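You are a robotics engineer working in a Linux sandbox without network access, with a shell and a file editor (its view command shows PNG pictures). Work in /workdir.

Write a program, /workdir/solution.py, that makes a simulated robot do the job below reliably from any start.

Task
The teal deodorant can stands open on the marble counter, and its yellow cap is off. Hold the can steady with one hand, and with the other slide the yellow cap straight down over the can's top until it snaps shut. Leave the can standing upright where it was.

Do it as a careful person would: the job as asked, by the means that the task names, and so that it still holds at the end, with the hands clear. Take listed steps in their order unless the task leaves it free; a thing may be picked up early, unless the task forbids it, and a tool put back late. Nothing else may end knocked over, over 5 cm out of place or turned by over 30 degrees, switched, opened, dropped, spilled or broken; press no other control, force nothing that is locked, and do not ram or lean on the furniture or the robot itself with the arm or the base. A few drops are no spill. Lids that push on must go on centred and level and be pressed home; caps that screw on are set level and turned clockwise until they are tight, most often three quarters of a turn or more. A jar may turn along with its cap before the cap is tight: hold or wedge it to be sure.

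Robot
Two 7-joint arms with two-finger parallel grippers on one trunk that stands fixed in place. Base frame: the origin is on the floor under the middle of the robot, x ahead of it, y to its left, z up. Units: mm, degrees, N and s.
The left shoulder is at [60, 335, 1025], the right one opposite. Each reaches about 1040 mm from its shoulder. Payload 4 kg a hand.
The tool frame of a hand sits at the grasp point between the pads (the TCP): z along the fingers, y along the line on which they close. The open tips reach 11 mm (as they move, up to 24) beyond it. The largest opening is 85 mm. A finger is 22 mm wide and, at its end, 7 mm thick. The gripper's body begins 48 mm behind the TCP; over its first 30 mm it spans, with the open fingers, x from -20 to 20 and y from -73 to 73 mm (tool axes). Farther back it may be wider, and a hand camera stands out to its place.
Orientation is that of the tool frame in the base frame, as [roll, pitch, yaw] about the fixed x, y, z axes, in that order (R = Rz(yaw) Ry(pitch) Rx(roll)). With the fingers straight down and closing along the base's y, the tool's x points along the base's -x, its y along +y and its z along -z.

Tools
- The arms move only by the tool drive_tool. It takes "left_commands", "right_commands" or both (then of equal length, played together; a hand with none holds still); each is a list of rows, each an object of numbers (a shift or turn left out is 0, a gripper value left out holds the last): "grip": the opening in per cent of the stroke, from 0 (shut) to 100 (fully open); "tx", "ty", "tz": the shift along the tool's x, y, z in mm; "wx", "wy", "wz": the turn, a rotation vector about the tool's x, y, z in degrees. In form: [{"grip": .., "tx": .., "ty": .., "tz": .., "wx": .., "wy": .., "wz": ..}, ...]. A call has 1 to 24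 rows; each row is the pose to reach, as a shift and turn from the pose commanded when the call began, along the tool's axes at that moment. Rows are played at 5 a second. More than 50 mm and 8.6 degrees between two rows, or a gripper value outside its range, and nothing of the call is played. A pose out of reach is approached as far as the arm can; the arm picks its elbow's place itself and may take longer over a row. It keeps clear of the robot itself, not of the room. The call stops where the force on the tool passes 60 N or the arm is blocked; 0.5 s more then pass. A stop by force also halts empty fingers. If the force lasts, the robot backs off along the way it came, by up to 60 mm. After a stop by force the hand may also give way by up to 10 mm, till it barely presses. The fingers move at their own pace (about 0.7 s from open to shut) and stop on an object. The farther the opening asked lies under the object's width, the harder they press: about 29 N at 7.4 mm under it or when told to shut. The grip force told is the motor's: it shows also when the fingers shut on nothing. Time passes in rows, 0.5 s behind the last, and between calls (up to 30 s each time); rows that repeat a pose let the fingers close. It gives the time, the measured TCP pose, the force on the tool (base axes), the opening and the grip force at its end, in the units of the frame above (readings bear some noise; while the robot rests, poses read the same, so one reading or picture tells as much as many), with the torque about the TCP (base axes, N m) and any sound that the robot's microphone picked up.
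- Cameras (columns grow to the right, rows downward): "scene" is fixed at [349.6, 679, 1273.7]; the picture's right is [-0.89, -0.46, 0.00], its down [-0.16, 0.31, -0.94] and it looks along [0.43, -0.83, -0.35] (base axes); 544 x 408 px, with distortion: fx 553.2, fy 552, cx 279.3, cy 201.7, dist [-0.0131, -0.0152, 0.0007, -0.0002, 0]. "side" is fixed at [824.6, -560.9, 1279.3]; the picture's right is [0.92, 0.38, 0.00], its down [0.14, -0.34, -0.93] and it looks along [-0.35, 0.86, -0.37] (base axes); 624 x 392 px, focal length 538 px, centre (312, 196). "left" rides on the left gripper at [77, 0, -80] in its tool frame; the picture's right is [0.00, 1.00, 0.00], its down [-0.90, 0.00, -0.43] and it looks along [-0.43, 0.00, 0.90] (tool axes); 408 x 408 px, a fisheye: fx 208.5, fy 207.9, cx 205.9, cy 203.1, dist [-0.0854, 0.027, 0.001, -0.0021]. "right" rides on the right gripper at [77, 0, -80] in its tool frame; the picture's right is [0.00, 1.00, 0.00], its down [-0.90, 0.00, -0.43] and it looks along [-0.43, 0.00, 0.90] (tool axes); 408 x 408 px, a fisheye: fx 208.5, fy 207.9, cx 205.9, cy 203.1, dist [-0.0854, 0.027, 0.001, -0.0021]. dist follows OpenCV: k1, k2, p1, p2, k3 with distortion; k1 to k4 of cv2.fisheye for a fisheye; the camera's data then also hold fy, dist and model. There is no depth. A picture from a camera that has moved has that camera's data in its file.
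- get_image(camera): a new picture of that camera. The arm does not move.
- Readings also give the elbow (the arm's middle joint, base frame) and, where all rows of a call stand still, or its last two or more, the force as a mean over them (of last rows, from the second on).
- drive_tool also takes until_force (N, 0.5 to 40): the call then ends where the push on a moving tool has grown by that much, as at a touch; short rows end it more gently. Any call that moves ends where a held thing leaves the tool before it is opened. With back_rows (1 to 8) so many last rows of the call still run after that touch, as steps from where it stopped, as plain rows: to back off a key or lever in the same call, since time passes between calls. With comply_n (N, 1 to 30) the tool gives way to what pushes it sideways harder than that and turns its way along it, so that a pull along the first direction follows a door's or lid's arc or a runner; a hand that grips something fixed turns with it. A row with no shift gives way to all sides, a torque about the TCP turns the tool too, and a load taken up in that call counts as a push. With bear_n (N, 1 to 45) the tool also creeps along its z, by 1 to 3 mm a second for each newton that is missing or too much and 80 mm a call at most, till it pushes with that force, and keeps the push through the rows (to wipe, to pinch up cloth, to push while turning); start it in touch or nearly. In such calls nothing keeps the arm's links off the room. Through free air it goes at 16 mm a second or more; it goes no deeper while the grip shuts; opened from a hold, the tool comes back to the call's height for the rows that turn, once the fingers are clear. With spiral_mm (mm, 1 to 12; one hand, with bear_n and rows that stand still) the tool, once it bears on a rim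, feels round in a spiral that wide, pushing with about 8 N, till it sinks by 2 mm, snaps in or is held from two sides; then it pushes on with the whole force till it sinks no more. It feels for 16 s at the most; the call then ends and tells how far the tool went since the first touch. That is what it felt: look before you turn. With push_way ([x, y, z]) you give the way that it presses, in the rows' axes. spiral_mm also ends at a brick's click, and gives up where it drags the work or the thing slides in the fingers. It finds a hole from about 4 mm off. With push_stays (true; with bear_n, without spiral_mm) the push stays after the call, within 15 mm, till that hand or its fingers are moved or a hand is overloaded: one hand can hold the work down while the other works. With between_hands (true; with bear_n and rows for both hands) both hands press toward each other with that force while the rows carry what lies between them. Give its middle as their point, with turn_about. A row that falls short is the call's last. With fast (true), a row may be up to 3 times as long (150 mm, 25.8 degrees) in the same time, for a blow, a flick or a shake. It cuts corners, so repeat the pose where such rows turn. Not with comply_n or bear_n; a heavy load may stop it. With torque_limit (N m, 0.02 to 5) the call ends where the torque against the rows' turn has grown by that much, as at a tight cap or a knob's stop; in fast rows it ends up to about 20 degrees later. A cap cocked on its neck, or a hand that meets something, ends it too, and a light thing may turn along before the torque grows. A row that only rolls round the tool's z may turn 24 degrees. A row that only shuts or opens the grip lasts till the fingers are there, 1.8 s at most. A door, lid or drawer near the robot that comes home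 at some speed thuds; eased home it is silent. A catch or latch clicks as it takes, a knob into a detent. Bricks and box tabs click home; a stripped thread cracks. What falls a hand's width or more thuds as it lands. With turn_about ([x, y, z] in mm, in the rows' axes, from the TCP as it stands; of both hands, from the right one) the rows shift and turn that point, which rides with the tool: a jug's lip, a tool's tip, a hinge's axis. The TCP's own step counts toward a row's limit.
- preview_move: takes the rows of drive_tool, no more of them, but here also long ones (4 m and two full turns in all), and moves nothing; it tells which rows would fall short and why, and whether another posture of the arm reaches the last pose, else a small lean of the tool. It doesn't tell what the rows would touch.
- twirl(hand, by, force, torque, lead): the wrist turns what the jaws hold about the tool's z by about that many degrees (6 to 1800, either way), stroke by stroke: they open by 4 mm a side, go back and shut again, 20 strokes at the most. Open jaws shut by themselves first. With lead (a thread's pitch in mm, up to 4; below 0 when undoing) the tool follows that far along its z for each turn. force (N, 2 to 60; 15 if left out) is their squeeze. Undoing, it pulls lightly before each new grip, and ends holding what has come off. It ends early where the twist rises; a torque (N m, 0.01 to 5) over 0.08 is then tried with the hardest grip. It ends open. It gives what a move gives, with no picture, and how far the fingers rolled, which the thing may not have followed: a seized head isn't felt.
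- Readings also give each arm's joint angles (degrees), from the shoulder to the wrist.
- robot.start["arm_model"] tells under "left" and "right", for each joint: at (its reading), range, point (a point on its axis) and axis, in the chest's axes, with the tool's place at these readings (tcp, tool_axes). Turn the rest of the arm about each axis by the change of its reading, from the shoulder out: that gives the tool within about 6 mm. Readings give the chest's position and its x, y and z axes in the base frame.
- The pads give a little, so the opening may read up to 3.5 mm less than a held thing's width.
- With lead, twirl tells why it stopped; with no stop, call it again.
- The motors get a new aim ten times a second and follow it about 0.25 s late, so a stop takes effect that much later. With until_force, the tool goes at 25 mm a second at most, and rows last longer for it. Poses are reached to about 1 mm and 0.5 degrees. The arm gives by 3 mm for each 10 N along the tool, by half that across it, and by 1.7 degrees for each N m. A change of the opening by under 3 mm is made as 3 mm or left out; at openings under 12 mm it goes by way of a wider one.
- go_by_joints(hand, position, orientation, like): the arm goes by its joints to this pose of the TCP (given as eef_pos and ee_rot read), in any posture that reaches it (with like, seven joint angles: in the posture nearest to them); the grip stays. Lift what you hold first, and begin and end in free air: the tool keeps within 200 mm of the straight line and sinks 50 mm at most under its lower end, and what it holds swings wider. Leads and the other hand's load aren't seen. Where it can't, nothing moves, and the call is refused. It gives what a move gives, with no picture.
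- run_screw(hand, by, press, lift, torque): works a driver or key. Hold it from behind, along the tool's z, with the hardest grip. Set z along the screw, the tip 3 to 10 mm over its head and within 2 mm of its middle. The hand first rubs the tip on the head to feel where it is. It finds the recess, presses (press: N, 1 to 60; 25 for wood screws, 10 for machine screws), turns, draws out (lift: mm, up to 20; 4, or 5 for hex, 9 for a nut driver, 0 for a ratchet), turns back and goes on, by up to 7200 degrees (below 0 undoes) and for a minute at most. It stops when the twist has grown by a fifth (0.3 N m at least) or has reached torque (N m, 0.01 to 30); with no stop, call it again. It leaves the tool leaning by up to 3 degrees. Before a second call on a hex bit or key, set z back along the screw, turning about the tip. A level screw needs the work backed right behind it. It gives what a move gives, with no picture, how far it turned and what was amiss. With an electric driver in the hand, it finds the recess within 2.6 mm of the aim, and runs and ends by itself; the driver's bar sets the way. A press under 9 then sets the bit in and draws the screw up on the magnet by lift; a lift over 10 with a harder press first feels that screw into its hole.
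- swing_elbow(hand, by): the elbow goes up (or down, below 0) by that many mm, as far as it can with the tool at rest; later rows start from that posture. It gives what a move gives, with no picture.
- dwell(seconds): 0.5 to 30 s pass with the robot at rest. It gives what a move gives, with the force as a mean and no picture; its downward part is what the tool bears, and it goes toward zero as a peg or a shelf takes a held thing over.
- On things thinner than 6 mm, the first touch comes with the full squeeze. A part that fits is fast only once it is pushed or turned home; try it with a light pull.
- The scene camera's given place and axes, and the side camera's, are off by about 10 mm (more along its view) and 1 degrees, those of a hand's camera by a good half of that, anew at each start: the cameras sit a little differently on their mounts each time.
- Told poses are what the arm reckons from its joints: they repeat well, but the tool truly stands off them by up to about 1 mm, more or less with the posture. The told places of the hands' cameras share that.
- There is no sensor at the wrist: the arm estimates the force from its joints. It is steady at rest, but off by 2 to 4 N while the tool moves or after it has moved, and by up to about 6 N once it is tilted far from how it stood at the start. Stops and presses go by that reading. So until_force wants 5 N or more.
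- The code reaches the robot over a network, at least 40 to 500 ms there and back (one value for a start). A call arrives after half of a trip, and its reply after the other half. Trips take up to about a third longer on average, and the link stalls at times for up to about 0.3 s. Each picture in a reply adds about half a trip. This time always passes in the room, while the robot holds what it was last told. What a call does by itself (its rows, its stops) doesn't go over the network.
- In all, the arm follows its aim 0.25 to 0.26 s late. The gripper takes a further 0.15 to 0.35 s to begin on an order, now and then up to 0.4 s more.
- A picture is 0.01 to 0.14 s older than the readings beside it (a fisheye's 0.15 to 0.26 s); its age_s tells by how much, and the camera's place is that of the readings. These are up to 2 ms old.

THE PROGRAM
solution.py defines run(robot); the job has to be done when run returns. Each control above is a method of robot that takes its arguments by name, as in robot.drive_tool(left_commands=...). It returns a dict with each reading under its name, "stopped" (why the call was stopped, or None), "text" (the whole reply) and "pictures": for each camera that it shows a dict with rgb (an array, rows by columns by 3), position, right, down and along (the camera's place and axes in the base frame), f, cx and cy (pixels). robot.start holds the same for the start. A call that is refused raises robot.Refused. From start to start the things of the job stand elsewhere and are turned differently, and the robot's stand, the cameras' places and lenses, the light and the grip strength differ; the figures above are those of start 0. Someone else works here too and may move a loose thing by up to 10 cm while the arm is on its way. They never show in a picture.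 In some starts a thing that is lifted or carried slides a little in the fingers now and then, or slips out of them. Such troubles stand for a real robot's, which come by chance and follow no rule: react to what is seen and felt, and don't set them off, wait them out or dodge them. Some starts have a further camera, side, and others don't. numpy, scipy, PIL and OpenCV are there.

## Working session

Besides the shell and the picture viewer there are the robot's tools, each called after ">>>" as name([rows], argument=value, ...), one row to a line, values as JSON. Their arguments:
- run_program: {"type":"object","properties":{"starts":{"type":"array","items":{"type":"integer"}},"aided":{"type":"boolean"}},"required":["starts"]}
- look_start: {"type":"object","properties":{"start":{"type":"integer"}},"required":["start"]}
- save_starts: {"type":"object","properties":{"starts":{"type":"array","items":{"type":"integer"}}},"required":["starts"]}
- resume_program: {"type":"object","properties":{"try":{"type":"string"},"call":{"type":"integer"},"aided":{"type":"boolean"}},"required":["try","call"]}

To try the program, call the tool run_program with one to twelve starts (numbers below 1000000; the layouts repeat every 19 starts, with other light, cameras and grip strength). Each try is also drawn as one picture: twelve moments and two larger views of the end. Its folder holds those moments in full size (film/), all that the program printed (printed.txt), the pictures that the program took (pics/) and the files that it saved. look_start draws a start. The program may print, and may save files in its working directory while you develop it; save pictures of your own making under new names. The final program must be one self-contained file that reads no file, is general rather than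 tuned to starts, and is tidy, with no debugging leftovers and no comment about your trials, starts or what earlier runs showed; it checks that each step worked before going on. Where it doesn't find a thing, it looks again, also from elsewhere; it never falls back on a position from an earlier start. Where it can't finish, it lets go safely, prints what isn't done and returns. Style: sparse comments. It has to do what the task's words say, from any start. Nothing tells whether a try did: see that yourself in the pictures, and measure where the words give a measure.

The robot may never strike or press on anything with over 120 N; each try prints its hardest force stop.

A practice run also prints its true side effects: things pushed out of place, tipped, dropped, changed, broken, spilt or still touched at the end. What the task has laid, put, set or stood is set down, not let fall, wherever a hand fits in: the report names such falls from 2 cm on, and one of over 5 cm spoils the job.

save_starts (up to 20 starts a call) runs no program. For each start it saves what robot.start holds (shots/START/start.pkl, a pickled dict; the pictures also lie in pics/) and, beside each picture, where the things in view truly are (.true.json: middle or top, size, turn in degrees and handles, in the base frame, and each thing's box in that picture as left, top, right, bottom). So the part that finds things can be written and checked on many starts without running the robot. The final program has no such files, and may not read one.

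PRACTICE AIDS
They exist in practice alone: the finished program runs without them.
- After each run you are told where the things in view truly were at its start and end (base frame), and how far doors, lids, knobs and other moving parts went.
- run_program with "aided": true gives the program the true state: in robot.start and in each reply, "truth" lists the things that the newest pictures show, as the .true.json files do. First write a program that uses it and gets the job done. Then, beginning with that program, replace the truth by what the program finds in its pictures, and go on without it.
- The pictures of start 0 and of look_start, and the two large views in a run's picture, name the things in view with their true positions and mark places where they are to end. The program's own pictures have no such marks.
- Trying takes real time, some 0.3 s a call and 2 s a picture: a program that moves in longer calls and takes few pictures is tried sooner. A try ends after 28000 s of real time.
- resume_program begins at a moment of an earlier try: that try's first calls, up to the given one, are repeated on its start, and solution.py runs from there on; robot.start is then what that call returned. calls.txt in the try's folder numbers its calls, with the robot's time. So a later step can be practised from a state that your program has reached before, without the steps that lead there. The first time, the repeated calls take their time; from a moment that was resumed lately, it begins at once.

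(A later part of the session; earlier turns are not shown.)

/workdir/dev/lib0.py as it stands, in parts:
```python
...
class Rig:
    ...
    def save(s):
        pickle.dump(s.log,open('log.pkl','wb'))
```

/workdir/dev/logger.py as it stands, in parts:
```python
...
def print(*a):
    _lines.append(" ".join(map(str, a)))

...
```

>>> run_program(starts=[204,377,519,642,788,913,215331,348902,476215,590444,733128,861950])

```text
start 204: the program ran to its end; ended at 313 s after 214 calls; force stops 0; side effects: none; picture: runs/021_start204/film.png
truly, at the start (base frame, mm): deodorant can middle [873.0, 70.0, 877.0], turned 54.0 degrees
truly, at the end (base frame, mm): deodorant can middle [874.0, 71.0, 877.0], turned 54.0 degrees; lid middle [874.0, 71.0, 944.0], turned 77.0 degrees
truly, parts that move: room lights switch turns from -5 (shut) to 5 (open) degrees: 5 at the start, 5 to 5 on the way, 5 at the end; basin downlight switch turns from -5 (shut) to 5 (open) degrees: 5 at the start, 5 to 5 on the way, 5 at the end; surface cleaner trigger turns from 0 (shut) to 20 (open) degrees: -0 at the start, -0 to -0 on the way, -0 at the end; rust remover trigger turns from 0 (shut) to 20 (open) degrees: -0 at the start, -0 to -0 on the way, -0 at the end; glass cleaner trigger turns from 0 (shut) to 20 (open) degrees: -0 at the start, -0 to -0 on the way, -0 at the end; top drawer unit drawer slides from 0 (shut) to 333 (open) mm: 0 at the start, 0 to 0 on the way, 0 at the end; second drawer unit drawer slides from 0 (shut) to 333 (open) mm: 0 at the start, 0 to 0 on the way, 0 at the end
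Starting over: the cap doesn't sit on the can.
Starting over: the fingers have missed the cap.
Done: the cap has snapped shut.

start 377: the program ran to its end; ended at 114 s after 71 calls; force stops 0; side effects: none; picture: runs/021_start377/film.png
truly, at the start (base frame, mm): deodorant can middle [843.0, 264.0, 877.0], turned 107.0 degrees
truly, at the end (base frame, mm): deodorant can middle [844.0, 263.0, 877.0], turned 106.0 degrees; lid middle [844.0, 263.0, 944.0], turned -104.0 degrees; glass cleaner trigger middle [969.0, -329.0, 1025.0], turned to -0.0 degrees (shut 0.0, open 20.0); glass cleaner middle [950.0, -360.0, 935.0], turned -122.0 degrees; room lights switch middle [604.0, -748.0, 1200.0], turned to 5.0 degrees (shut -5.0, open 5.0); surface cleaner trigger middle [961.0, -185.0, 1025.0], turned to -0.0 degrees (shut 0.0, open 20.0)
truly, parts that move: glass cleaner trigger turns from 0 (shut) to 20 (open) degrees: -0 at the start, -0 to -0 on the way, -0 at the end; basin downlight switch turns from -5 (shut) to 5 (open) degrees: 5 at the start, 5 to 5 on the way, 5 at the end; room lights switch turns from -5 (shut) to 5 (open) degrees: 5 at the start, 5 to 5 on the way, 5 at the end; surface cleaner trigger turns from 0 (shut) to 20 (open) degrees: -0 at the start, -0 to -0 on the way, -0 at the end; rust remover trigger turns from 0 (shut) to 20 (open) degrees: -0 at the start, -0 to -0 on the way, -0 at the end; top drawer unit drawer slides from 0 (shut) to 333 (open) mm: 0 at the start, 0 to 0 on the way, 0 at the end; second drawer unit drawer slides from 0 (shut) to 333 (open) mm: 0 at the start, 0 to 0 on the way, 0 at the end; pop-up waste slides from 0 (shut) to 11 (open) mm: -0 at the start, -0 to -0 on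 the way, -0 at the end
Done: the cap has snapped shut.

start 519: the program ran to its end; ended at 106 s after 71 calls; force stops 0; side effects: none; picture: runs/021_start519/film.png
truly, at the start (base frame, mm): deodorant can middle [794.0, 57.0, 877.0], turned 140.0 degrees; lid middle [760.0, -130.0, 821.0], turned -90.0 degrees
truly, at the end (base frame, mm): deodorant can middle [794.0, 57.0, 877.0], turned 140.0 degrees; lid middle [794.0, 57.0, 944.0], turned -56.0 degrees; surface cleaner trigger middle [961.0, -235.0, 1025.0], turned to -0.0 degrees (shut 0.0, open 20.0); glass cleaner trigger middle [969.0, -379.0, 1025.0], turned to -0.0 degrees (shut 0.0, open 20.0); surface cleaner middle [950.0, -270.0, 935.0], turned -108.0 degrees; glass cleaner middle [950.0, -410.0, 935.0], turned -122.0 degrees
truly, parts that move: glass cleaner trigger turns from 0 (shut) to 20 (open) degrees: -0 at the start, -0 to -0 on the way, -0 at the end; surface cleaner trigger turns from 0 (shut) to 20 (open) degrees: -0 at the start, -0 to -0 on the way, -0 at the end; basin downlight switch turns from -5 (shut) to 5 (open) degrees: 5 at the start, 5 to 5 on the way, 5 at the end; rust remover trigger turns from 0 (shut) to 20 (open) degrees: -0 at the start, -0 to -0 on the way, -0 at the end; top drawer unit drawer slides from 0 (shut) to 333 (open) mm: 0 at the start, 0 to 0 on the way, 0 at the end; second drawer unit drawer slides from 0 (shut) to 333 (open) mm: 0 at the start, 0 to 0 on the way, 0 at the end
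Done: the cap has snapped shut.

start 642: the program ran to its end; ended at 92 s after 74 calls; force stops 0; side effects: none; picture: runs/021_start642/film.png
truly, at the start (base frame, mm): deodorant can middle [824.0, 162.0, 877.0], turned 97.0 degrees
truly, at the end (base frame, mm): deodorant can middle [824.0, 161.0, 877.0], turned 97.0 degrees; lid middle [824.0, 161.0, 944.0], turned -56.0 degrees; glass cleaner trigger middle [969.0, -329.0, 1025.0], turned to -0.0 degrees (shut 0.0, open 20.0); glass cleaner middle [950.0, -360.0, 935.0], turned -122.0 degrees; room lights switch middle [604.0, -748.0, 1200.0], turned to 5.0 degrees (shut -5.0, open 5.0); surface cleaner trigger middle [961.0, -185.0, 1025.0], turned to -0.0 degrees (shut 0.0, open 20.0)
truly, parts that move: basin downlight switch turns from -5 (shut) to 5 (open) degrees: 5 at the start, 5 to 5 on the way, 5 at the end; room lights switch turns from -5 (shut) to 5 (open) degrees: 5 at the start, 5 to 5 on the way, 5 at the end; glass cleaner trigger turns from 0 (shut) to 20 (open) degrees: -0 at the start, -0 to -0 on the way, -0 at the end; surface cleaner trigger turns from 0 (shut) to 20 (open) degrees: -0 at the start, -0 to -0 on the way, -0 at the end; rust remover trigger turns from 0 (shut) to 20 (open) degrees: -0 at the start, -0 to -0 on the way, -0 at the end
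Done: the cap has snapped shut.

start 788: the program ran to its end; ended at 102 s after 74 calls; force stops 0; side effects: none; picture: runs/021_start788/film.png
truly, at the start (base frame, mm): deodorant can middle [749.0, 245.0, 877.0], turned -3.0 degrees
truly, at the end (base frame, mm): deodorant can middle [749.0, 245.0, 877.0], turned -3.0 degrees; lid middle [749.0, 245.0, 944.0], turned -58.0 degrees; basin downlight switch middle [690.0, -698.0, 1200.0], turned to 5.0 degrees (shut -5.0, open 5.0); glass cleaner trigger middle [969.0, -279.0, 1025.0], turned to -0.0 degrees (shut 0.0, open 20.0); glass cleaner middle [950.0, -310.0, 935.0], turned -122.0 degrees
truly, parts that move: surface cleaner trigger turns from 0 (shut) to 20 (open) degrees: -0 at the start, -0 to -0 on the way, -0 at the end; room lights switch turns from -5 (shut) to 5 (open) degrees: 5 at the start, 5 to 5 on the way, 5 at the end; basin downlight switch turns from -5 (shut) to 5 (open) degrees: 5 at the start, 5 to 5 on the way, 5 at the end; glass cleaner trigger turns from 0 (shut) to 20 (open) degrees: -0 at the start, -0 to -0 on the way, -0 at the end; rust remover trigger turns from 0 (shut) to 20 (open) degrees: -0 at the start, -0 to -0 on the way, -0 at the end
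Done: the cap has snapped shut.

start 913: the program ran to its end; ended at 101 s after 80 calls; force stops 0; side effects: none; picture: runs/021_start913/film.png
truly, at the start (base frame, mm): deodorant can middle [671.0, -112.0, 877.0], turned 54.0 degrees
truly, at the end (base frame, mm): deodorant can middle [672.0, -113.0, 877.0], turned 54.0 degrees; lid middle [672.0, -113.0, 944.0], turned -66.0 degrees; glass cleaner trigger middle [969.0, -329.0, 1025.0], turned to -0.0 degrees (shut 0.0, open 20.0); glass cleaner middle [950.0, -360.0, 935.0], turned -122.0 degrees; room lights switch middle [604.0, -748.0, 1200.0], turned to 5.0 degrees (shut -5.0, open 5.0); surface cleaner trigger middle [961.0, -185.0, 1025.0], turned to -0.0 degrees (shut 0.0, open 20.0)
truly, parts that move: glass cleaner trigger turns from 0 (shut) to 20 (open) degrees: -0 at the start, -0 to -0 on the way, -0 at the end; basin downlight switch turns from -5 (shut) to 5 (open) degrees: 5 at the start, 5 to 5 on the way, 5 at the end; room lights switch turns from -5 (shut) to 5 (open) degrees: 5 at the start, 5 to 5 on the way, 5 at the end; surface cleaner trigger turns from 0 (shut) to 20 (open) degrees: -0 at the start, -0 to -0 on the way, -0 at the end; rust remover trigger turns from 0 (shut) to 20 (open) degrees: -0 at the start, -0 to -0 on the way, -0 at the end; top drawer unit drawer slides from 0 (shut) to 333 (open) mm: 0 at the start, 0 to 0 on the way, 0 at the end; second drawer unit drawer slides from 0 (shut) to 333 (open) mm: 0 at the start, 0 to 0 on the way, 0 at the end
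Done: the cap has snapped shut.

start 215331: the program ran to its end; ended at 92 s after 72 calls; force stops 0; side effects: none; picture: runs/021_start215331/film.png
truly, at the start (base frame, mm): deodorant can middle [707.0, 40.0, 877.0], turned -67.0 degrees
truly, at the end (base frame, mm): deodorant can middle [707.0, 40.0, 877.0], turned -67.0 degrees; lid middle [707.0, 40.0, 944.0], turned -62.0 degrees
truly, parts that move: room lights switch turns from -5 (shut) to 5 (open) degrees: 5 at the start, 5 to 5 on the way, 5 at the end; basin downlight switch turns from -5 (shut) to 5 (open) degrees: 5 at the start, 5 to 5 on the way, 5 at the end; surface cleaner trigger turns from 0 (shut) to 20 (open) degrees: -0 at the start, -0 to -0 on the way, -0 at the end; rust remover trigger turns from 0 (shut) to 20 (open) degrees: -0 at the start, -0 to -0 on the way, -0 at the end; top drawer unit drawer slides from 0 (shut) to 333 (open) mm: 0 at the start, 0 to 0 on the way, 0 at the end; glass cleaner trigger turns from 0 (shut) to 20 (open) degrees: -0 at the start, -0 to -0 on the way, -0 at the end
Done: the cap has snapped shut.

start 348902: the program ran to its end; ended at 89 s after 73 calls; force stops 0; side effects: none; picture: runs/021_start348902/film.png
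truly, at the start (base frame, mm): deodorant can middle [668.0, 32.0, 877.0], turned 4.0 degrees
truly, at the end (base frame, mm): deodorant can middle [668.0, 32.0, 877.0], turned 3.0 degrees; lid middle [668.0, 32.0, 944.0], turned -67.0 degrees; glass cleaner trigger middle [969.0, -329.0, 1025.0], turned to -0.0 degrees (shut 0.0, open 20.0); glass cleaner middle [950.0, -360.0, 935.0], turned -122.0 degrees; room lights switch middle [604.0, -748.0, 1200.0], turned to 5.0 degrees (shut -5.0, open 5.0); surface cleaner trigger middle [961.0, -185.0, 1025.0], turned to -0.0 degrees (shut 0.0, open 20.0)
truly, parts that move: basin downlight switch turns from -5 (shut) to 5 (open) degrees: 5 at the start, 5 to 5 on the way, 5 at the end; room lights switch turns from -5 (shut) to 5 (open) degrees: 5 at the start, 5 to 5 on the way, 5 at the end; surface cleaner trigger turns from 0 (shut) to 20 (open) degrees: -0 at the start, -0 to -0 on the way, -0 at the end; glass cleaner trigger turns from 0 (shut) to 20 (open) degrees: -0 at the start, -0 to -0 on the way, -0 at the end; rust remover trigger turns from 0 (shut) to 20 (open) degrees: -0 at the start, -0 to -0 on the way, -0 at the end; top drawer unit drawer slides from 0 (shut) to 333 (open) mm: 0 at the start, 0 to 0 on the way, 0 at the end
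Done: the cap has snapped shut.

start 476215: the program ran to its end; ended at 104 s after 77 calls; force stops 0; side effects: none; picture: runs/021_start476215/film.png
truly, at the start (base frame, mm): deodorant can middle [832.0, 167.0, 877.0], turned 82.0 degrees; lid middle [760.0, -130.0, 821.0], turned -90.0 degrees
truly, at the end (base frame, mm): deodorant can middle [832.0, 166.0, 877.0], turned 82.0 degrees; lid middle [832.0, 166.0, 944.0], turned -56.0 degrees; surface cleaner trigger middle [961.0, -235.0, 1025.0], turned to -0.0 degrees (shut 0.0, open 20.0); glass cleaner trigger middle [969.0, -379.0, 1025.0], turned to -0.0 degrees (shut 0.0, open 20.0); surface cleaner middle [950.0, -270.0, 935.0], turned -108.0 degrees; glass cleaner middle [950.0, -410.0, 935.0], turned -122.0 degrees
truly, parts that move: glass cleaner trigger turns from 0 (shut) to 20 (open) degrees: -0 at the start, -0 to -0 on the way, -0 at the end; surface cleaner trigger turns from 0 (shut) to 20 (open) degrees: -0 at the start, -0 to -0 on the way, -0 at the end; basin downlight switch turns from -5 (shut) to 5 (open) degrees: 5 at the start, 5 to 5 on the way, 5 at the end; room lights switch turns from -5 (shut) to 5 (open) degrees: 5 at the start, 5 to 5 on the way, 5 at the end; rust remover trigger turns from 0 (shut) to 20 (open) degrees: -0 at the start, -0 to -0 on the way, -0 at the end; left towel ring turns from 0 (shut) to 90 (open) degrees: 0 at the start, 0 to 0 on the way, 0 at the end; top drawer unit drawer slides from 0 (shut) to 333 (open) mm: 0 at the start, 0 to 0 on the way, 0 at the end; second drawer unit drawer slides from 0 (shut) to 333 (open) mm: 0 at the start, 0 to 0 on the way, 0 at the end
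Done: the cap has snapped shut.

start 590444: the program ran to its end; ended at 118 s after 75 calls; force stops 0; side effects: none; picture: runs/021_start590444/film.png
truly, at the start (base frame, mm): deodorant can middle [733.0, 214.0, 877.0], turned -165.0 degrees; lid middle [710.0, -80.0, 821.0], turned -90.0 degrees
truly, at the end (base frame, mm): deodorant can middle [733.0, 214.0, 877.0], turned -165.0 degrees; lid middle [733.0, 214.0, 944.0], turned -56.0 degrees; glass cleaner trigger middle [919.0, -329.0, 1025.0], turned to -0.0 degrees (shut 0.0, open 20.0); glass cleaner middle [900.0, -360.0, 935.0], turned -122.0 degrees; surface cleaner trigger middle [911.0, -185.0, 1025.0], turned to -0.0 degrees (shut 0.0, open 20.0); surface cleaner middle [900.0, -220.0, 935.0], turned -108.0 degrees; room lights switch middle [554.0, -748.0, 1200.0], turned to 5.0 degrees (shut -5.0, open 5.0); rust remover trigger middle [883.0, -49.0, 1025.0], turned to -0.0 degrees (shut 0.0, open 20.0); rust remover middle [875.0, -85.0, 935.0], turned -102.0 degrees
truly, parts that move: basin downlight switch turns from -5 (shut) to 5 (open) degrees: 5 at the start, 5 to 5 on the way, 5 at the end; surface cleaner trigger turns from 0 (shut) to 20 (open) degrees: -0 at the start, -0 to -0 on the way, -0 at the end; room lights switch turns from -5 (shut) to 5 (open) degrees: 5 at the start, 5 to 5 on the way, 5 at the end; glass cleaner trigger turns from 0 (shut) to 20 (open) degrees: -0 at the start, -0 to -0 on the way, -0 at the end; rust remover trigger turns from 0 (shut) to 20 (open) degrees: -0 at the start, -0 to -0 on the way, -0 at the end; left towel ring turns from 0 (shut) to 90 (open) degrees: 0 at the start, 0 to 0 on the way, 0 at the end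; top drawer unit drawer slides from 0 (shut) to 333 (open) mm: 0 at the start, 0 to 0 on the way, 0 at the end; second drawer unit drawer slides from 0 (shut) to 333 (open) mm: 0 at the start, 0 to 0 on the way, 0 at the end
Done: the cap has snapped shut.

start 733128: the program ran to its end; ended at 102 s after 72 calls; force stops 0; side effects: none; picture: runs/021_start733128/film.png
truly, at the start (base frame, mm): deodorant can middle [595.0, 301.0, 877.0], turned 78.0 degrees; lid middle [710.0, -30.0, 821.0], turned -90.0 degrees; rust remover trigger middle [883.0, 1.0, 1025.0], turned to -0.0 degrees (shut 0.0, open 20.0)
truly, at the end (base frame, mm): deodorant can middle [596.0, 301.0, 877.0], turned 78.0 degrees; lid middle [596.0, 301.0, 944.0], turned -58.0 degrees; glass cleaner trigger middle [919.0, -279.0, 1025.0], turned to -0.0 degrees (shut 0.0, open 20.0); room lights switch middle [554.0, -698.0, 1200.0], turned to 5.0 degrees (shut -5.0, open 5.0); glass cleaner middle [900.0, -310.0, 935.0], turned -122.0 degrees; basin downlight switch middle [640.0, -698.0, 1200.0], turned to 5.0 degrees (shut -5.0, open 5.0); surface cleaner trigger middle [911.0, -135.0, 1025.0], turned to -0.0 degrees (shut 0.0, open 20.0); surface cleaner middle [900.0, -170.0, 935.0], turned -108.0 degrees
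truly, parts that move: rust remover trigger turns from 0 (shut) to 20 (open) degrees: -0 at the start, -0 to -0 on the way, -0 at the end; surface cleaner trigger turns from 0 (shut) to 20 (open) degrees: -0 at the start, -0 to -0 on the way, -0 at the end; glass cleaner trigger turns from 0 (shut) to 20 (open) degrees: -0 at the start, -0 to -0 on the way, -0 at the end; room lights switch turns from -5 (shut) to 5 (open) degrees: 5 at the start, 5 to 5 on the way, 5 at the end; basin downlight switch turns from -5 (shut) to 5 (open) degrees: 5 at the start, 5 to 5 on the way, 5 at the end; top drawer unit drawer slides from 0 (shut) to 333 (open) mm: 0 at the start, 0 to 0 on the way, 0 at the end; second drawer unit drawer slides from 0 (shut) to 333 (open) mm: 0 at the start, 0 to 0 on the way, 0 at the end
Done: the cap has snapped shut.

start 861950: the program ran to its end; ended at 93 s after 75 calls; force stops 0; side effects: none; picture: runs/021_start861950/film.png
truly, at the start (base frame, mm): deodorant can middle [824.0, 162.0, 877.0], turned 97.0 degrees; lid middle [760.0, -80.0, 821.0], turned -90.0 degrees
truly, at the end (base frame, mm): deodorant can middle [824.0, 162.0, 877.0], turned 98.0 degrees; lid middle [824.0, 162.0, 944.0], turned -61.0 degrees; glass cleaner trigger middle [969.0, -329.0, 1025.0], turned to -0.0 degrees (shut 0.0, open 20.0); glass cleaner middle [950.0, -360.0, 935.0], turned -122.0 degrees; room lights switch middle [604.0, -748.0, 1200.0], turned to 5.0 degrees (shut -5.0, open 5.0); surface cleaner trigger middle [961.0, -185.0, 1025.0], turned to -0.0 degrees (shut 0.0, open 20.0)
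truly, parts that move: glass cleaner trigger turns from 0 (shut) to 20 (open) degrees: -0 at the start, -0 to -0 on the way, -0 at the end; surface cleaner trigger turns from 0 (shut) to 20 (open) degrees: -0 at the start, -0 to -0 on the way, -0 at the end; room lights switch turns from -5 (shut) to 5 (open) degrees: 5 at the start, 5 to 5 on the way, 5 at the end; rust remover trigger turns from 0 (shut) to 20 (open) degrees: -0 at the start, -0 to -0 on the way, -0 at the end; top drawer unit drawer slides from 0 (shut) to 333 (open) mm: 0 at the start, 0 to 0 on the way, 0 at the end; second drawer unit drawer slides from 0 (shut) to 333 (open) mm: 0 at the start, 0 to 0 on the way, 0 at the end
Done: the cap has snapped shut.
```

```bash
cd /workdir/runs/021_start204; ls; wc -l calls.txt; head -5 calls.txt | cut -c1-200; grep -n -i "stop\|thud\|snap\|heard" calls.txt | cut -c1-220; ls pics | wc -l; python3 -c "
from PIL import Image
im=Image.open('film.png'); im.thumbnail((1150,1150)); im.save('/workdir/dev/v.png')"
```

```text
calls.txt
film
film.png
pics
printed.txt
solution.py
214 calls.txt
1 5.6 s go_by_joints
2 11.2 s go_by_joints
3 16.5 s go_by_joints
4 22.1 s go_by_joints
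5 22.3 s get_image
186
```

View /workdir/dev/v.png

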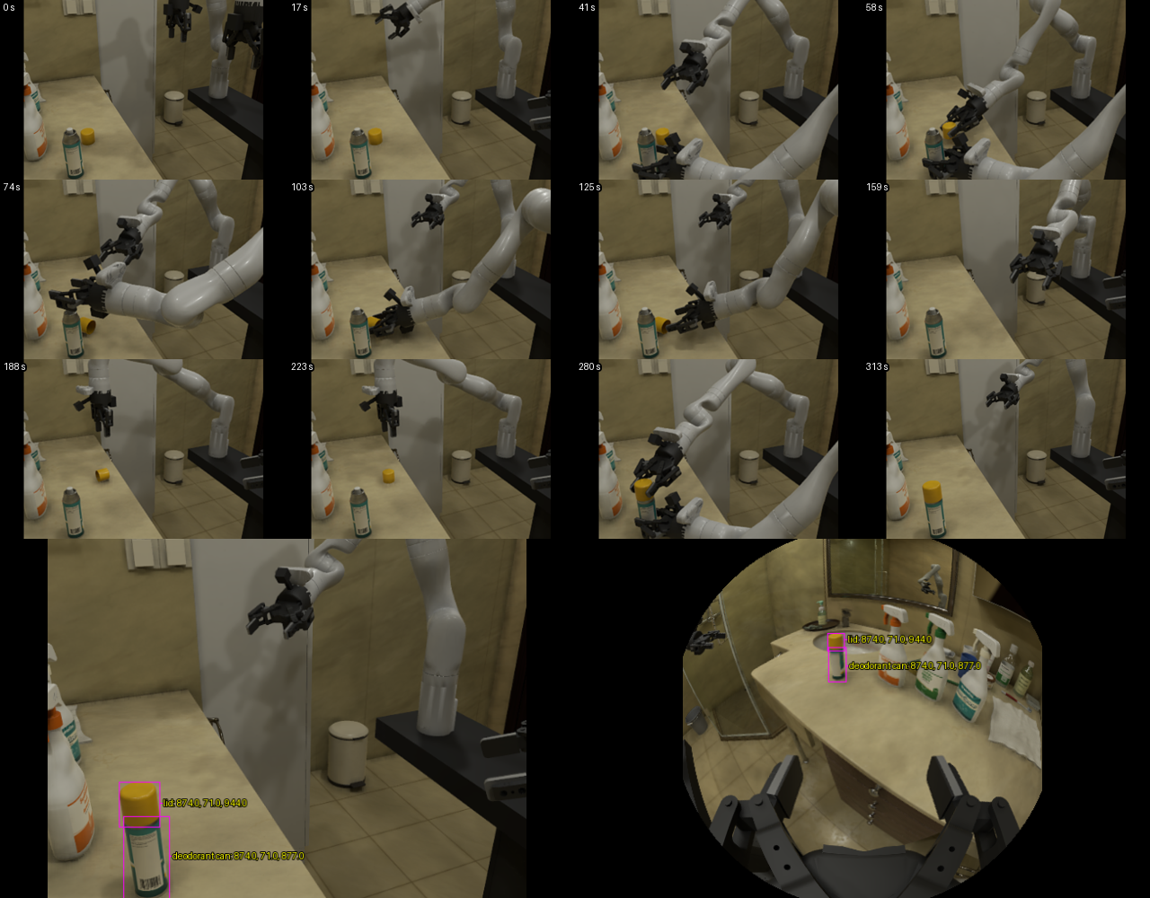

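```bash
cd /workdir/runs/021_start204; sed -n '33,44p;56,72p' calls.txt | tr '\n' ';'; echo; ls pics | grep png | tr '\n' ' ' | cut -c1-900
```

```text
33 51.5 s get_image;34 53.6 s drive_tool;35 53.8 s get_image;36 56.0 s drive_tool;37 56.2 s get_image;38 57.6 s drive_tool;39 60.2 s drive_tool;40 61.9 s drive_tool;41 63.8 s drive_tool;42 65.0 s drive_tool;43 66.9 s drive_tool;44 69.3 s drive_tool;56 82.8 s drive_tool;57 86.0 s drive_tool;58 86.2 s get_image;59 86.4 s get_image;60 90.6 s drive_tool;61 90.8 s get_image;62 91.0 s get_image;63 94.2 s drive_tool;64 94.4 s get_image;65 94.6 s get_image;66 96.8 s drive_tool;67 96.9 s get_image;68 97.2 s get_image;69 99.8 s drive_tool;70 101.7 s drive_tool;71 103.3 s drive_tool;72 105.6 s drive_tool;
000_left.png 000_right.png 000_scene.png 000_side.png 009_left.png 010_right.png 011_left.png 012_right.png 017_left.png 018_right.png 021_left.png 022_right.png 024_left.png 025_right.png 028_left.png 030_left.png 031_right.png 034_left.png 035_right.png 037_left.png 038_right.png 040_left.png 042_right.png 044_right.png 046_right.png 057_right.png 058_left.png 059_right.png 060_left.png 066_right.png 067_left.png 072_left.png 073_right.png 076_left.png 077_right.png 079_left.png 080_right.png 083_left.png 084_right.png 095_left.png 096_right.png 099_left.png 100_right.png 102_left.png 103_right.png 105_left.png 106_right.png 124_left.png 125_right.png 128_left.png 129_right.png 131_left.png 132_right.png 134_left.png 135_right.png 152_left.png 153_right.png 156_left.png 157_right.png 159_left.png 160_right.png 162_left.png 163_right.png 178_left.png 179_right.png 183_left.png 184_right
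```

```bash
cd /workdir/runs/021_start204/pics; python3 - <<'E'
import cv2,numpy as np
N=['046_right','057_right','083_left','102_left','105_left']
cv2.imwrite('/workdir/dev/v.png',np.hstack([cv2.resize(cv2.imread(n+'.png'),(260,260),interpolation=cv2.INTER_AREA) for n in N]))
E
```

```text
(no output)
```

View /workdir/dev/v.png

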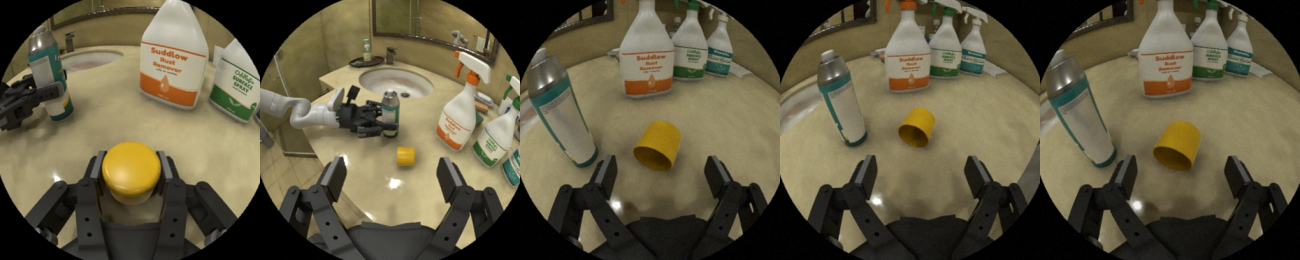

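```bash
cd /workdir; cp solution.py dev/final_v1.py; cat > solution.py <<'E'
def run(robot):
    keys = ("left_finger_gap", "left_grip_force", "left_contact_force", "left_eef_pos")
    print([robot.start[k] for k in keys])
    reply = robot.dwell(seconds=1.0)
    print([reply[k] for k in keys])
    robot.get_image(camera="left")
E
```

```text
(no output)
```

>>> resume_program(try="021_start204", call=70)

```text
start 204: the program ran to its end; ended at 104 s after 2 calls; force stops 0; side effects: deodorant can/cap is still touched; picture: runs/022_start204/film.png
truly, at the start (base frame, mm): deodorant can middle [873.0, 70.0, 877.0], turned 54.0 degrees
truly, at the end (base frame, mm): deodorant can middle [873.0, 70.0, 877.0], turned 54.0 degrees; lid middle [825.0, -26.0, 824.0], turned -141.0 degrees; rust remover middle [975.0, -85.0, 935.0], turned -102.0 degrees; rust remover trigger middle [983.0, -49.0, 1025.0], turned to -0.0 degrees (shut 0.0, open 20.0); surface cleaner middle [1000.0, -220.0, 935.0], turned -108.0 degrees; top drawer unit drawer middle [832.0, -263.0, 657.0], slid to 0.0 (shut 0.0, open 333.0); sponge middle [1120.0, -130.0, 816.0]; surface cleaner trigger middle [1011.0, -185.0, 1025.0], turned to -0.0 degrees (shut 0.0, open 20.0); glass cleaner middle [1000.0, -360.0, 935.0], turned -122.0 degrees; second drawer unit drawer middle [832.0, -263.0, 499.0], slid to 0.0 (shut 0.0, open 333.0); glass cleaner trigger middle [1019.0, -329.0, 1025.0], turned to -0.0 degrees (shut 0.0, open 20.0); toothbrush middle [1140.0, -320.0, 808.0], turned -82.0 degrees; nail brush middle [1250.0, -140.0, 817.0], turned -75.0 degrees
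truly, parts that move: room lights switch turns from -5 (shut) to 5 (open) degrees: 5 at the start, 5 to 5 on the way, 5 at the end; basin downlight switch turns from -5 (shut) to 5 (open) degrees: 5 at the start, 5 to 5 on the way, 5 at the end; surface cleaner trigger turns from 0 (shut) to 20 (open) degrees: -0 at the start, -0 to -0 on the way, -0 at the end; rust remover trigger turns from 0 (shut) to 20 (open) degrees: -0 at the start, -0 to -0 on the way, -0 at the end; top drawer unit drawer slides from 0 (shut) to 333 (open) mm: 0 at the start, 0 to 0 on the way, 0 at the end; second drawer unit drawer slides from 0 (shut) to 333 (open) mm: 0 at the start, 0 to 0 on the way, 0 at the end; glass cleaner trigger turns from 0 (shut) to 20 (open) degrees: -0 at the start, -0 to -0 on the way, -0 at the end
[56.0, 25.4, [-5.5, 1.3, -1.2], [823.7, -26.4, 827.9]]
[56.0, 25.5, [-5.2, 1.3, -0.8], [823.7, -26.5, 827.8]]
```

```bash
cd /workdir; cp dev/final_v1.py solution.py; md5sum solution.py; ls runs | tail -2; ls runs/022*/pics | tail -4
```

```text
555ccf3b60209ee22751fe645e01b504  solution.py
021_start913
022_start204
090_left.json
090_left.png
```

>>> run_program(starts=[1234,5678,24680,99991,271828,314159,424242,606060,777001,987654])

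```text
start 1234: the program ran to its end; ended at 112 s after 76 calls; force stops 0; side effects: none; picture: runs/023_start1234/film.png
truly, at the start (base frame, mm): deodorant can middle [832.0, 167.0, 877.0], turned 82.0 degrees
truly, at the end (base frame, mm): deodorant can middle [833.0, 168.0, 877.0], turned 83.0 degrees; lid middle [833.0, 168.0, 944.0], turned -59.0 degrees; surface cleaner trigger middle [961.0, -235.0, 1025.0], turned to -0.0 degrees (shut 0.0, open 20.0); glass cleaner trigger middle [969.0, -379.0, 1025.0], turned to -0.0 degrees (shut 0.0, open 20.0); surface cleaner middle [950.0, -270.0, 935.0], turned -108.0 degrees; glass cleaner middle [950.0, -410.0, 935.0], turned -122.0 degrees
truly, parts that move: glass cleaner trigger turns from 0 (shut) to 20 (open) degrees: -0 at the start, -0 to -0 on the way, -0 at the end; surface cleaner trigger turns from 0 (shut) to 20 (open) degrees: -0 at the start, -0 to -0 on the way, -0 at the end; basin downlight switch turns from -5 (shut) to 5 (open) degrees: 5 at the start, 5 to 5 on the way, 5 at the end; room lights switch turns from -5 (shut) to 5 (open) degrees: 5 at the start, 5 to 5 on the way, 5 at the end; rust remover trigger turns from 0 (shut) to 20 (open) degrees: -0 at the start, -0 to -0 on the way, -0 at the end; left towel ring turns from 0 (shut) to 90 (open) degrees: 0 at the start, 0 to 0 on the way, 0 at the end; top drawer unit drawer slides from 0 (shut) to 333 (open) mm: 0 at the start, 0 to 0 on the way, 0 at the end; second drawer unit drawer slides from 0 (shut) to 333 (open) mm: 0 at the start, 0 to 0 on the way, 0 at the end
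Done: the cap has snapped shut.

start 5678: the program ran to its end; ended at 114 s after 74 calls; force stops 0; side effects: none; picture: runs/023_start5678/film.png
truly, at the start (base frame, mm): deodorant can middle [843.0, 264.0, 877.0], turned 107.0 degrees
truly, at the end (base frame, mm): deodorant can middle [844.0, 263.0, 877.0], turned 107.0 degrees; lid middle [844.0, 263.0, 944.0], turned -104.0 degrees; glass cleaner trigger middle [969.0, -329.0, 1025.0], turned to -0.0 degrees (shut 0.0, open 20.0); glass cleaner middle [950.0, -360.0, 935.0], turned -122.0 degrees; room lights switch middle [604.0, -748.0, 1200.0], turned to 5.0 degrees (shut -5.0, open 5.0); surface cleaner trigger middle [961.0, -185.0, 1025.0], turned to -0.0 degrees (shut 0.0, open 20.0)
truly, parts that move: glass cleaner trigger turns from 0 (shut) to 20 (open) degrees: -0 at the start, -0 to -0 on the way, -0 at the end; basin downlight switch turns from -5 (shut) to 5 (open) degrees: 5 at the start, 5 to 5 on the way, 5 at the end; room lights switch turns from -5 (shut) to 5 (open) degrees: 5 at the start, 5 to 5 on the way, 5 at the end; surface cleaner trigger turns from 0 (shut) to 20 (open) degrees: -0 at the start, -0 to -0 on the way, -0 at the end; rust remover trigger turns from 0 (shut) to 20 (open) degrees: -0 at the start, -0 to -0 on the way, -0 at the end; top drawer unit drawer slides from 0 (shut) to 333 (open) mm: 0 at the start, 0 to 0 on the way, 0 at the end; second drawer unit drawer slides from 0 (shut) to 333 (open) mm: 0 at the start, 0 to 0 on the way, 0 at the end; left towel ring turns from 0 (shut) to 90 (open) degrees: 0 at the start, 0 to 0 on the way, 0 at the end
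Done: the cap has snapped shut.

start 24680: the program ran to its end; ended at 107 s after 76 calls; force stops 0; side effects: none; picture: runs/023_start24680/film.png
truly, at the start (base frame, mm): deodorant can middle [832.0, 167.0, 877.0], turned 82.0 degrees
truly, at the end (base frame, mm): deodorant can middle [834.0, 167.0, 877.0], turned 83.0 degrees; lid middle [833.0, 167.0, 944.0], turned -59.0 degrees; surface cleaner trigger middle [961.0, -235.0, 1025.0], turned to -0.0 degrees (shut 0.0, open 20.0); glass cleaner trigger middle [969.0, -379.0, 1025.0], turned to -0.0 degrees (shut 0.0, open 20.0); surface cleaner middle [950.0, -270.0, 935.0], turned -108.0 degrees; glass cleaner middle [950.0, -410.0, 935.0], turned -122.0 degrees
truly, parts that move: rust remover trigger turns from 0 (shut) to 20 (open) degrees: -0 at the start, -0 to -0 on the way, -0 at the end; surface cleaner trigger turns from 0 (shut) to 20 (open) degrees: -0 at the start, -0 to -0 on the way, -0 at the end; glass cleaner trigger turns from 0 (shut) to 20 (open) degrees: -0 at the start, -0 to -0 on the way, -0 at the end; left towel ring turns from 0 (shut) to 90 (open) degrees: 0 at the start, 0 to 0 on the way, 0 at the end; top drawer unit drawer slides from 0 (shut) to 333 (open) mm: 0 at the start, 0 to 0 on the way, 0 at the end; second drawer unit drawer slides from 0 (shut) to 333 (open) mm: 0 at the start, 0 to 0 on the way, 0 at the end
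Done: the cap has snapped shut.

start 99991: the program ran to its end; ended at 100 s after 71 calls; force stops 0; side effects: none; picture: runs/023_start99991/film.png
truly, at the start (base frame, mm): deodorant can middle [595.0, 301.0, 877.0], turned 78.0 degrees; lid middle [710.0, -30.0, 821.0], turned -90.0 degrees
truly, at the end (base frame, mm): deodorant can middle [595.0, 301.0, 877.0], turned 78.0 degrees; lid middle [595.0, 301.0, 944.0], turned -58.0 degrees; glass cleaner trigger middle [919.0, -279.0, 1025.0], turned to -0.0 degrees (shut 0.0, open 20.0); room lights switch middle [554.0, -698.0, 1200.0], turned to 5.0 degrees (shut -5.0, open 5.0); glass cleaner middle [900.0, -310.0, 935.0], turned -122.0 degrees; basin downlight switch middle [640.0, -698.0, 1200.0], turned to 5.0 degrees (shut -5.0, open 5.0); surface cleaner trigger middle [911.0, -135.0, 1025.0], turned to -0.0 degrees (shut 0.0, open 20.0); surface cleaner middle [900.0, -170.0, 935.0], turned -108.0 degrees
truly, parts that move: basin downlight switch turns from -5 (shut) to 5 (open) degrees: 5 at the start, 5 to 5 on the way, 5 at the end; glass cleaner trigger turns from 0 (shut) to 20 (open) degrees: -0 at the start, -0 to -0 on the way, -0 at the end; room lights switch turns from -5 (shut) to 5 (open) degrees: 5 at the start, 5 to 5 on the way, 5 at the end; surface cleaner trigger turns from 0 (shut) to 20 (open) degrees: -0 at the start, -0 to -0 on the way, -0 at the end; rust remover trigger turns from 0 (shut) to 20 (open) degrees: -0 at the start, -0 to -0 on the way, -0 at the end; top drawer unit drawer slides from 0 (shut) to 333 (open) mm: 0 at the start, 0 to 0 on the way, 0 at the end; second drawer unit drawer slides from 0 (shut) to 333 (open) mm: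 0 at the start, 0 to 0 on the way, 0 at the end
Done: the cap has snapped shut.

start 271828: the program ran to its end; ended at 98 s after 74 calls; force stops 0; side effects: none; picture: runs/023_start271828/film.png
truly, at the start (base frame, mm): deodorant can middle [873.0, 70.0, 877.0], turned 54.0 degrees
truly, at the end (base frame, mm): deodorant can middle [873.0, 70.0, 877.0], turned 54.0 degrees; lid middle [873.0, 70.0, 944.0], turned -67.0 degrees
truly, parts that move: room lights switch turns from -5 (shut) to 5 (open) degrees: 5 at the start, 5 to 5 on the way, 5 at the end; basin downlight switch turns from -5 (shut) to 5 (open) degrees: 5 at the start, 5 to 5 on the way, 5 at the end; glass cleaner trigger turns from 0 (shut) to 20 (open) degrees: -0 at the start, -0 to -0 on the way, -0 at the end; surface cleaner trigger turns from 0 (shut) to 20 (open) degrees: -0 at the start, -0 to -0 on the way, -0 at the end; rust remover trigger turns from 0 (shut) to 20 (open) degrees: -0 at the start, -0 to -0 on the way, -0 at the end; top drawer unit drawer slides from 0 (shut) to 333 (open) mm: 0 at the start, 0 to 0 on the way, 0 at the end; second drawer unit drawer slides from 0 (shut) to 333 (open) mm: 0 at the start, 0 to 0 on the way, 0 at the end
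Done: the cap has snapped shut.

start 314159: the program ran to its end; ended at 109 s after 72 calls; force stops 0; side effects: none; picture: runs/023_start314159/film.png
truly, at the start (base frame, mm): deodorant can middle [595.0, 301.0, 877.0], turned 78.0 degrees; lid middle [710.0, -30.0, 821.0], turned -90.0 degrees
truly, at the end (base frame, mm): deodorant can middle [595.0, 301.0, 877.0], turned 78.0 degrees; lid middle [595.0, 301.0, 944.0], turned -58.0 degrees; glass cleaner trigger middle [919.0, -279.0, 1025.0], turned to -0.0 degrees (shut 0.0, open 20.0); room lights switch middle [554.0, -698.0, 1200.0], turned to 5.0 degrees (shut -5.0, open 5.0); glass cleaner middle [900.0, -310.0, 935.0], turned -122.0 degrees; basin downlight switch middle [640.0, -698.0, 1200.0], turned to 5.0 degrees (shut -5.0, open 5.0); surface cleaner trigger middle [911.0, -135.0, 1025.0], turned to -0.0 degrees (shut 0.0, open 20.0); surface cleaner middle [900.0, -170.0, 935.0], turned -108.0 degrees
truly, parts that move: glass cleaner trigger turns from 0 (shut) to 20 (open) degrees: -0 at the start, -0 to -0 on the way, -0 at the end; room lights switch turns from -5 (shut) to 5 (open) degrees: 5 at the start, 5 to 5 on the way, 5 at the end; basin downlight switch turns from -5 (shut) to 5 (open) degrees: 5 at the start, 5 to 5 on the way, 5 at the end; surface cleaner trigger turns from 0 (shut) to 20 (open) degrees: -0 at the start, -0 to -0 on the way, -0 at the end; rust remover trigger turns from 0 (shut) to 20 (open) degrees: -0 at the start, -0 to -0 on the way, -0 at the end; second drawer unit drawer slides from 0 (shut) to 333 (open) mm: 0 at the start, 0 to 0 on the way, 0 at the end
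Done: the cap has snapped shut.

start 424242: the program ran to its end; ended at 102 s after 74 calls; force stops 0; side effects: none; picture: runs/023_start424242/film.png
truly, at the start (base frame, mm): deodorant can middle [873.0, 79.0, 877.0], turned 129.0 degrees
truly, at the end (base frame, mm): deodorant can middle [873.0, 78.0, 877.0], turned 129.0 degrees; room lights switch middle [654.0, -698.0, 1200.0], turned to 5.0 degrees (shut -5.0, open 5.0); lid middle [873.0, 78.0, 944.0], turned -68.0 degrees; basin downlight switch middle [740.0, -698.0, 1200.0], turned to 5.0 degrees (shut -5.0, open 5.0)
truly, parts that move: basin downlight switch turns from -5 (shut) to 5 (open) degrees: 5 at the start, 5 to 5 on the way, 5 at the end; glass cleaner trigger turns from 0 (shut) to 20 (open) degrees: -0 at the start, -0 to -0 on the way, -0 at the end; room lights switch turns from -5 (shut) to 5 (open) degrees: 5 at the start, 5 to 5 on the way, 5 at the end; rust remover trigger turns from 0 (shut) to 20 (open) degrees: -0 at the start, -0 to -0 on the way, -0 at the end; surface cleaner trigger turns from 0 (shut) to 20 (open) degrees: -0 at the start, -0 to -0 on the way, -0 at the end; top drawer unit drawer slides from 0 (shut) to 333 (open) mm: 0 at the start, 0 to 0 on the way, 0 at the end; second drawer unit drawer slides from 0 (shut) to 333 (open) mm: 0 at the start, 0 to 0 on the way, 0 at the end
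Done: the cap has snapped shut.

start 606060: the program ran to its end; ended at 106 s after 73 calls; force stops 0; side effects: none; picture: runs/023_start606060/film.png
truly, at the start (base frame, mm): deodorant can middle [854.0, 205.0, 877.0], turned -124.0 degrees; lid middle [760.0, -80.0, 821.0], turned -90.0 degrees
truly, at the end (base frame, mm): deodorant can middle [854.0, 205.0, 877.0], turned -124.0 degrees; lid middle [854.0, 205.0, 944.0], turned -108.0 degrees; glass cleaner trigger middle [969.0, -329.0, 1025.0], turned to -0.0 degrees (shut 0.0, open 20.0); glass cleaner middle [950.0, -360.0, 935.0], turned -122.0 degrees; room lights switch middle [604.0, -748.0, 1200.0], turned to 5.0 degrees (shut -5.0, open 5.0); surface cleaner trigger middle [961.0, -185.0, 1025.0], turned to -0.0 degrees (shut 0.0, open 20.0)
truly, parts that move: glass cleaner trigger turns from 0 (shut) to 20 (open) degrees: -0 at the start, -0 to -0 on the way, -0 at the end; room lights switch turns from -5 (shut) to 5 (open) degrees: 5 at the start, 5 to 5 on the way, 5 at the end; surface cleaner trigger turns from 0 (shut) to 20 (open) degrees: -0 at the start, -0 to -0 on the way, -0 at the end; rust remover trigger turns from 0 (shut) to 20 (open) degrees: -0 at the start, -0 to -0 on the way, -0 at the end; top drawer unit drawer slides from 0 (shut) to 333 (open) mm: 0 at the start, 0 to 0 on the way, 0 at the end; second drawer unit drawer slides from 0 (shut) to 333 (open) mm: 0 at the start, 0 to 0 on the way, 0 at the end; left towel ring turns from 0 (shut) to 90 (open) degrees: 0 at the start, 0 to 0 on the way, 0 at the end; pop-up waste slides from 0 (shut) to 11 (open) mm: -0 at the start, -0 to -0 on the way, -0 at the end
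Done: the cap has snapped shut.

start 777001: the program ran to its end; ended at 102 s after 73 calls; force stops 0; side effects: none; picture: runs/023_start777001/film.png
truly, at the start (base frame, mm): deodorant can middle [824.0, 162.0, 877.0], turned 97.0 degrees
truly, at the end (base frame, mm): deodorant can middle [825.0, 162.0, 877.0], turned 98.0 degrees; lid middle [825.0, 162.0, 944.0], turned -62.0 degrees; glass cleaner trigger middle [969.0, -329.0, 1025.0], turned to -0.0 degrees (shut 0.0, open 20.0); glass cleaner middle [950.0, -360.0, 935.0], turned -122.0 degrees; room lights switch middle [604.0, -748.0, 1200.0], turned to 5.0 degrees (shut -5.0, open 5.0); surface cleaner trigger middle [961.0, -185.0, 1025.0], turned to -0.0 degrees (shut 0.0, open 20.0)
truly, parts that move: surface cleaner trigger turns from 0 (shut) to 20 (open) degrees: -0 at the start, -0 to -0 on the way, -0 at the end; glass cleaner trigger turns from 0 (shut) to 20 (open) degrees: -0 at the start, -0 to -0 on the way, -0 at the end; room lights switch turns from -5 (shut) to 5 (open) degrees: 5 at the start, 5 to 5 on the way, 5 at the end; rust remover trigger turns from 0 (shut) to 20 (open) degrees: -0 at the start, -0 to -0 on the way, -0 at the end; top drawer unit drawer slides from 0 (shut) to 333 (open) mm: 0 at the start, 0 to 0 on the way, 0 at the end; second drawer unit drawer slides from 0 (shut) to 333 (open) mm: 0 at the start, 0 to 0 on the way, 0 at the end
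Done: the cap has snapped shut.

start 987654: the program ran to its end; ended at 91 s after 72 calls; force stops 0; side effects: none; picture: runs/023_start987654/film.png
truly, at the start (base frame, mm): deodorant can middle [824.0, 162.0, 877.0], turned 97.0 degrees
truly, at the end (base frame, mm): deodorant can middle [824.0, 162.0, 877.0], turned 98.0 degrees; lid middle [824.0, 162.0, 944.0], turned -65.0 degrees; glass cleaner trigger middle [969.0, -329.0, 1025.0], turned to -0.0 degrees (shut 0.0, open 20.0); glass cleaner middle [950.0, -360.0, 935.0], turned -122.0 degrees; room lights switch middle [604.0, -748.0, 1200.0], turned to 5.0 degrees (shut -5.0, open 5.0); surface cleaner trigger middle [961.0, -185.0, 1025.0], turned to -0.0 degrees (shut 0.0, open 20.0)
truly, parts that move: basin downlight switch turns from -5 (shut) to 5 (open) degrees: 5 at the start, 5 to 5 on the way, 5 at the end; room lights switch turns from -5 (shut) to 5 (open) degrees: 5 at the start, 5 to 5 on the way, 5 at the end; surface cleaner trigger turns from 0 (shut) to 20 (open) degrees: -0 at the start, -0 to -0 on the way, -0 at the end; glass cleaner trigger turns from 0 (shut) to 20 (open) degrees: -0 at the start, -0 to -0 on the way, -0 at the end; rust remover trigger turns from 0 (shut) to 20 (open) degrees: -0 at the start, -0 to -0 on the way, -0 at the end
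Done: the cap has snapped shut.
```

```bash
cd /workdir; md5sum solution.py runs/023_start1234/solution.py runs/021_start204/solution.py; cat runs/02[13]_start*/printed.txt | sort | uniq -c; python3 - <<'E'
import glob,numpy as np
from PIL import Image
ims=[Image.open(f).crop((0,600,640,1000)).resize((256,160)) for f in sorted(glob.glob('/workdir/runs/023_start*/film.png'))]
Image.fromarray(np.vstack([np.hstack([np.array(i.convert('RGB')) for i in ims[k:k+5]]) for k in (0,5)])).save('/workdir/dev/v.png')
E
```

```text
555ccf3b60209ee22751fe645e01b504  solution.py
555ccf3b60209ee22751fe645e01b504  runs/023_start1234/solution.py
555ccf3b60209ee22751fe645e01b504  runs/021_start204/solution.py
     22 Done: the cap has snapped shut.
      1 Starting over: the cap doesn't sit on the can.
      1 Starting over: the fingers have missed the cap.
```

View /workdir/dev/v.png

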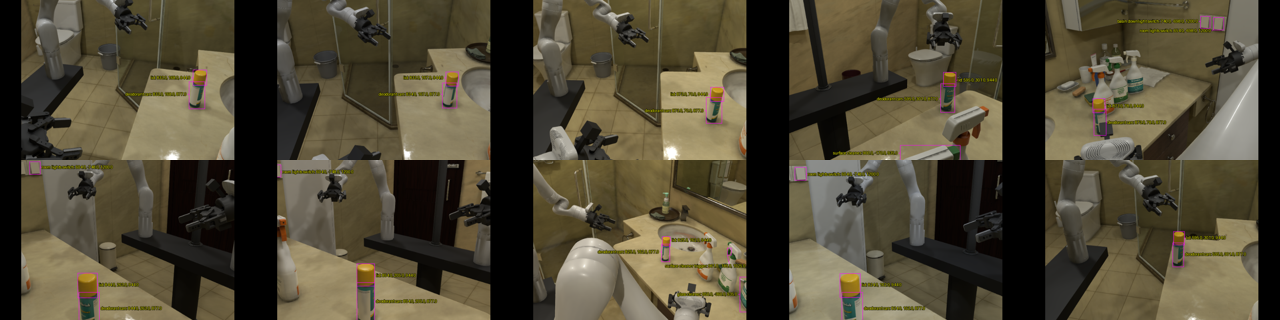

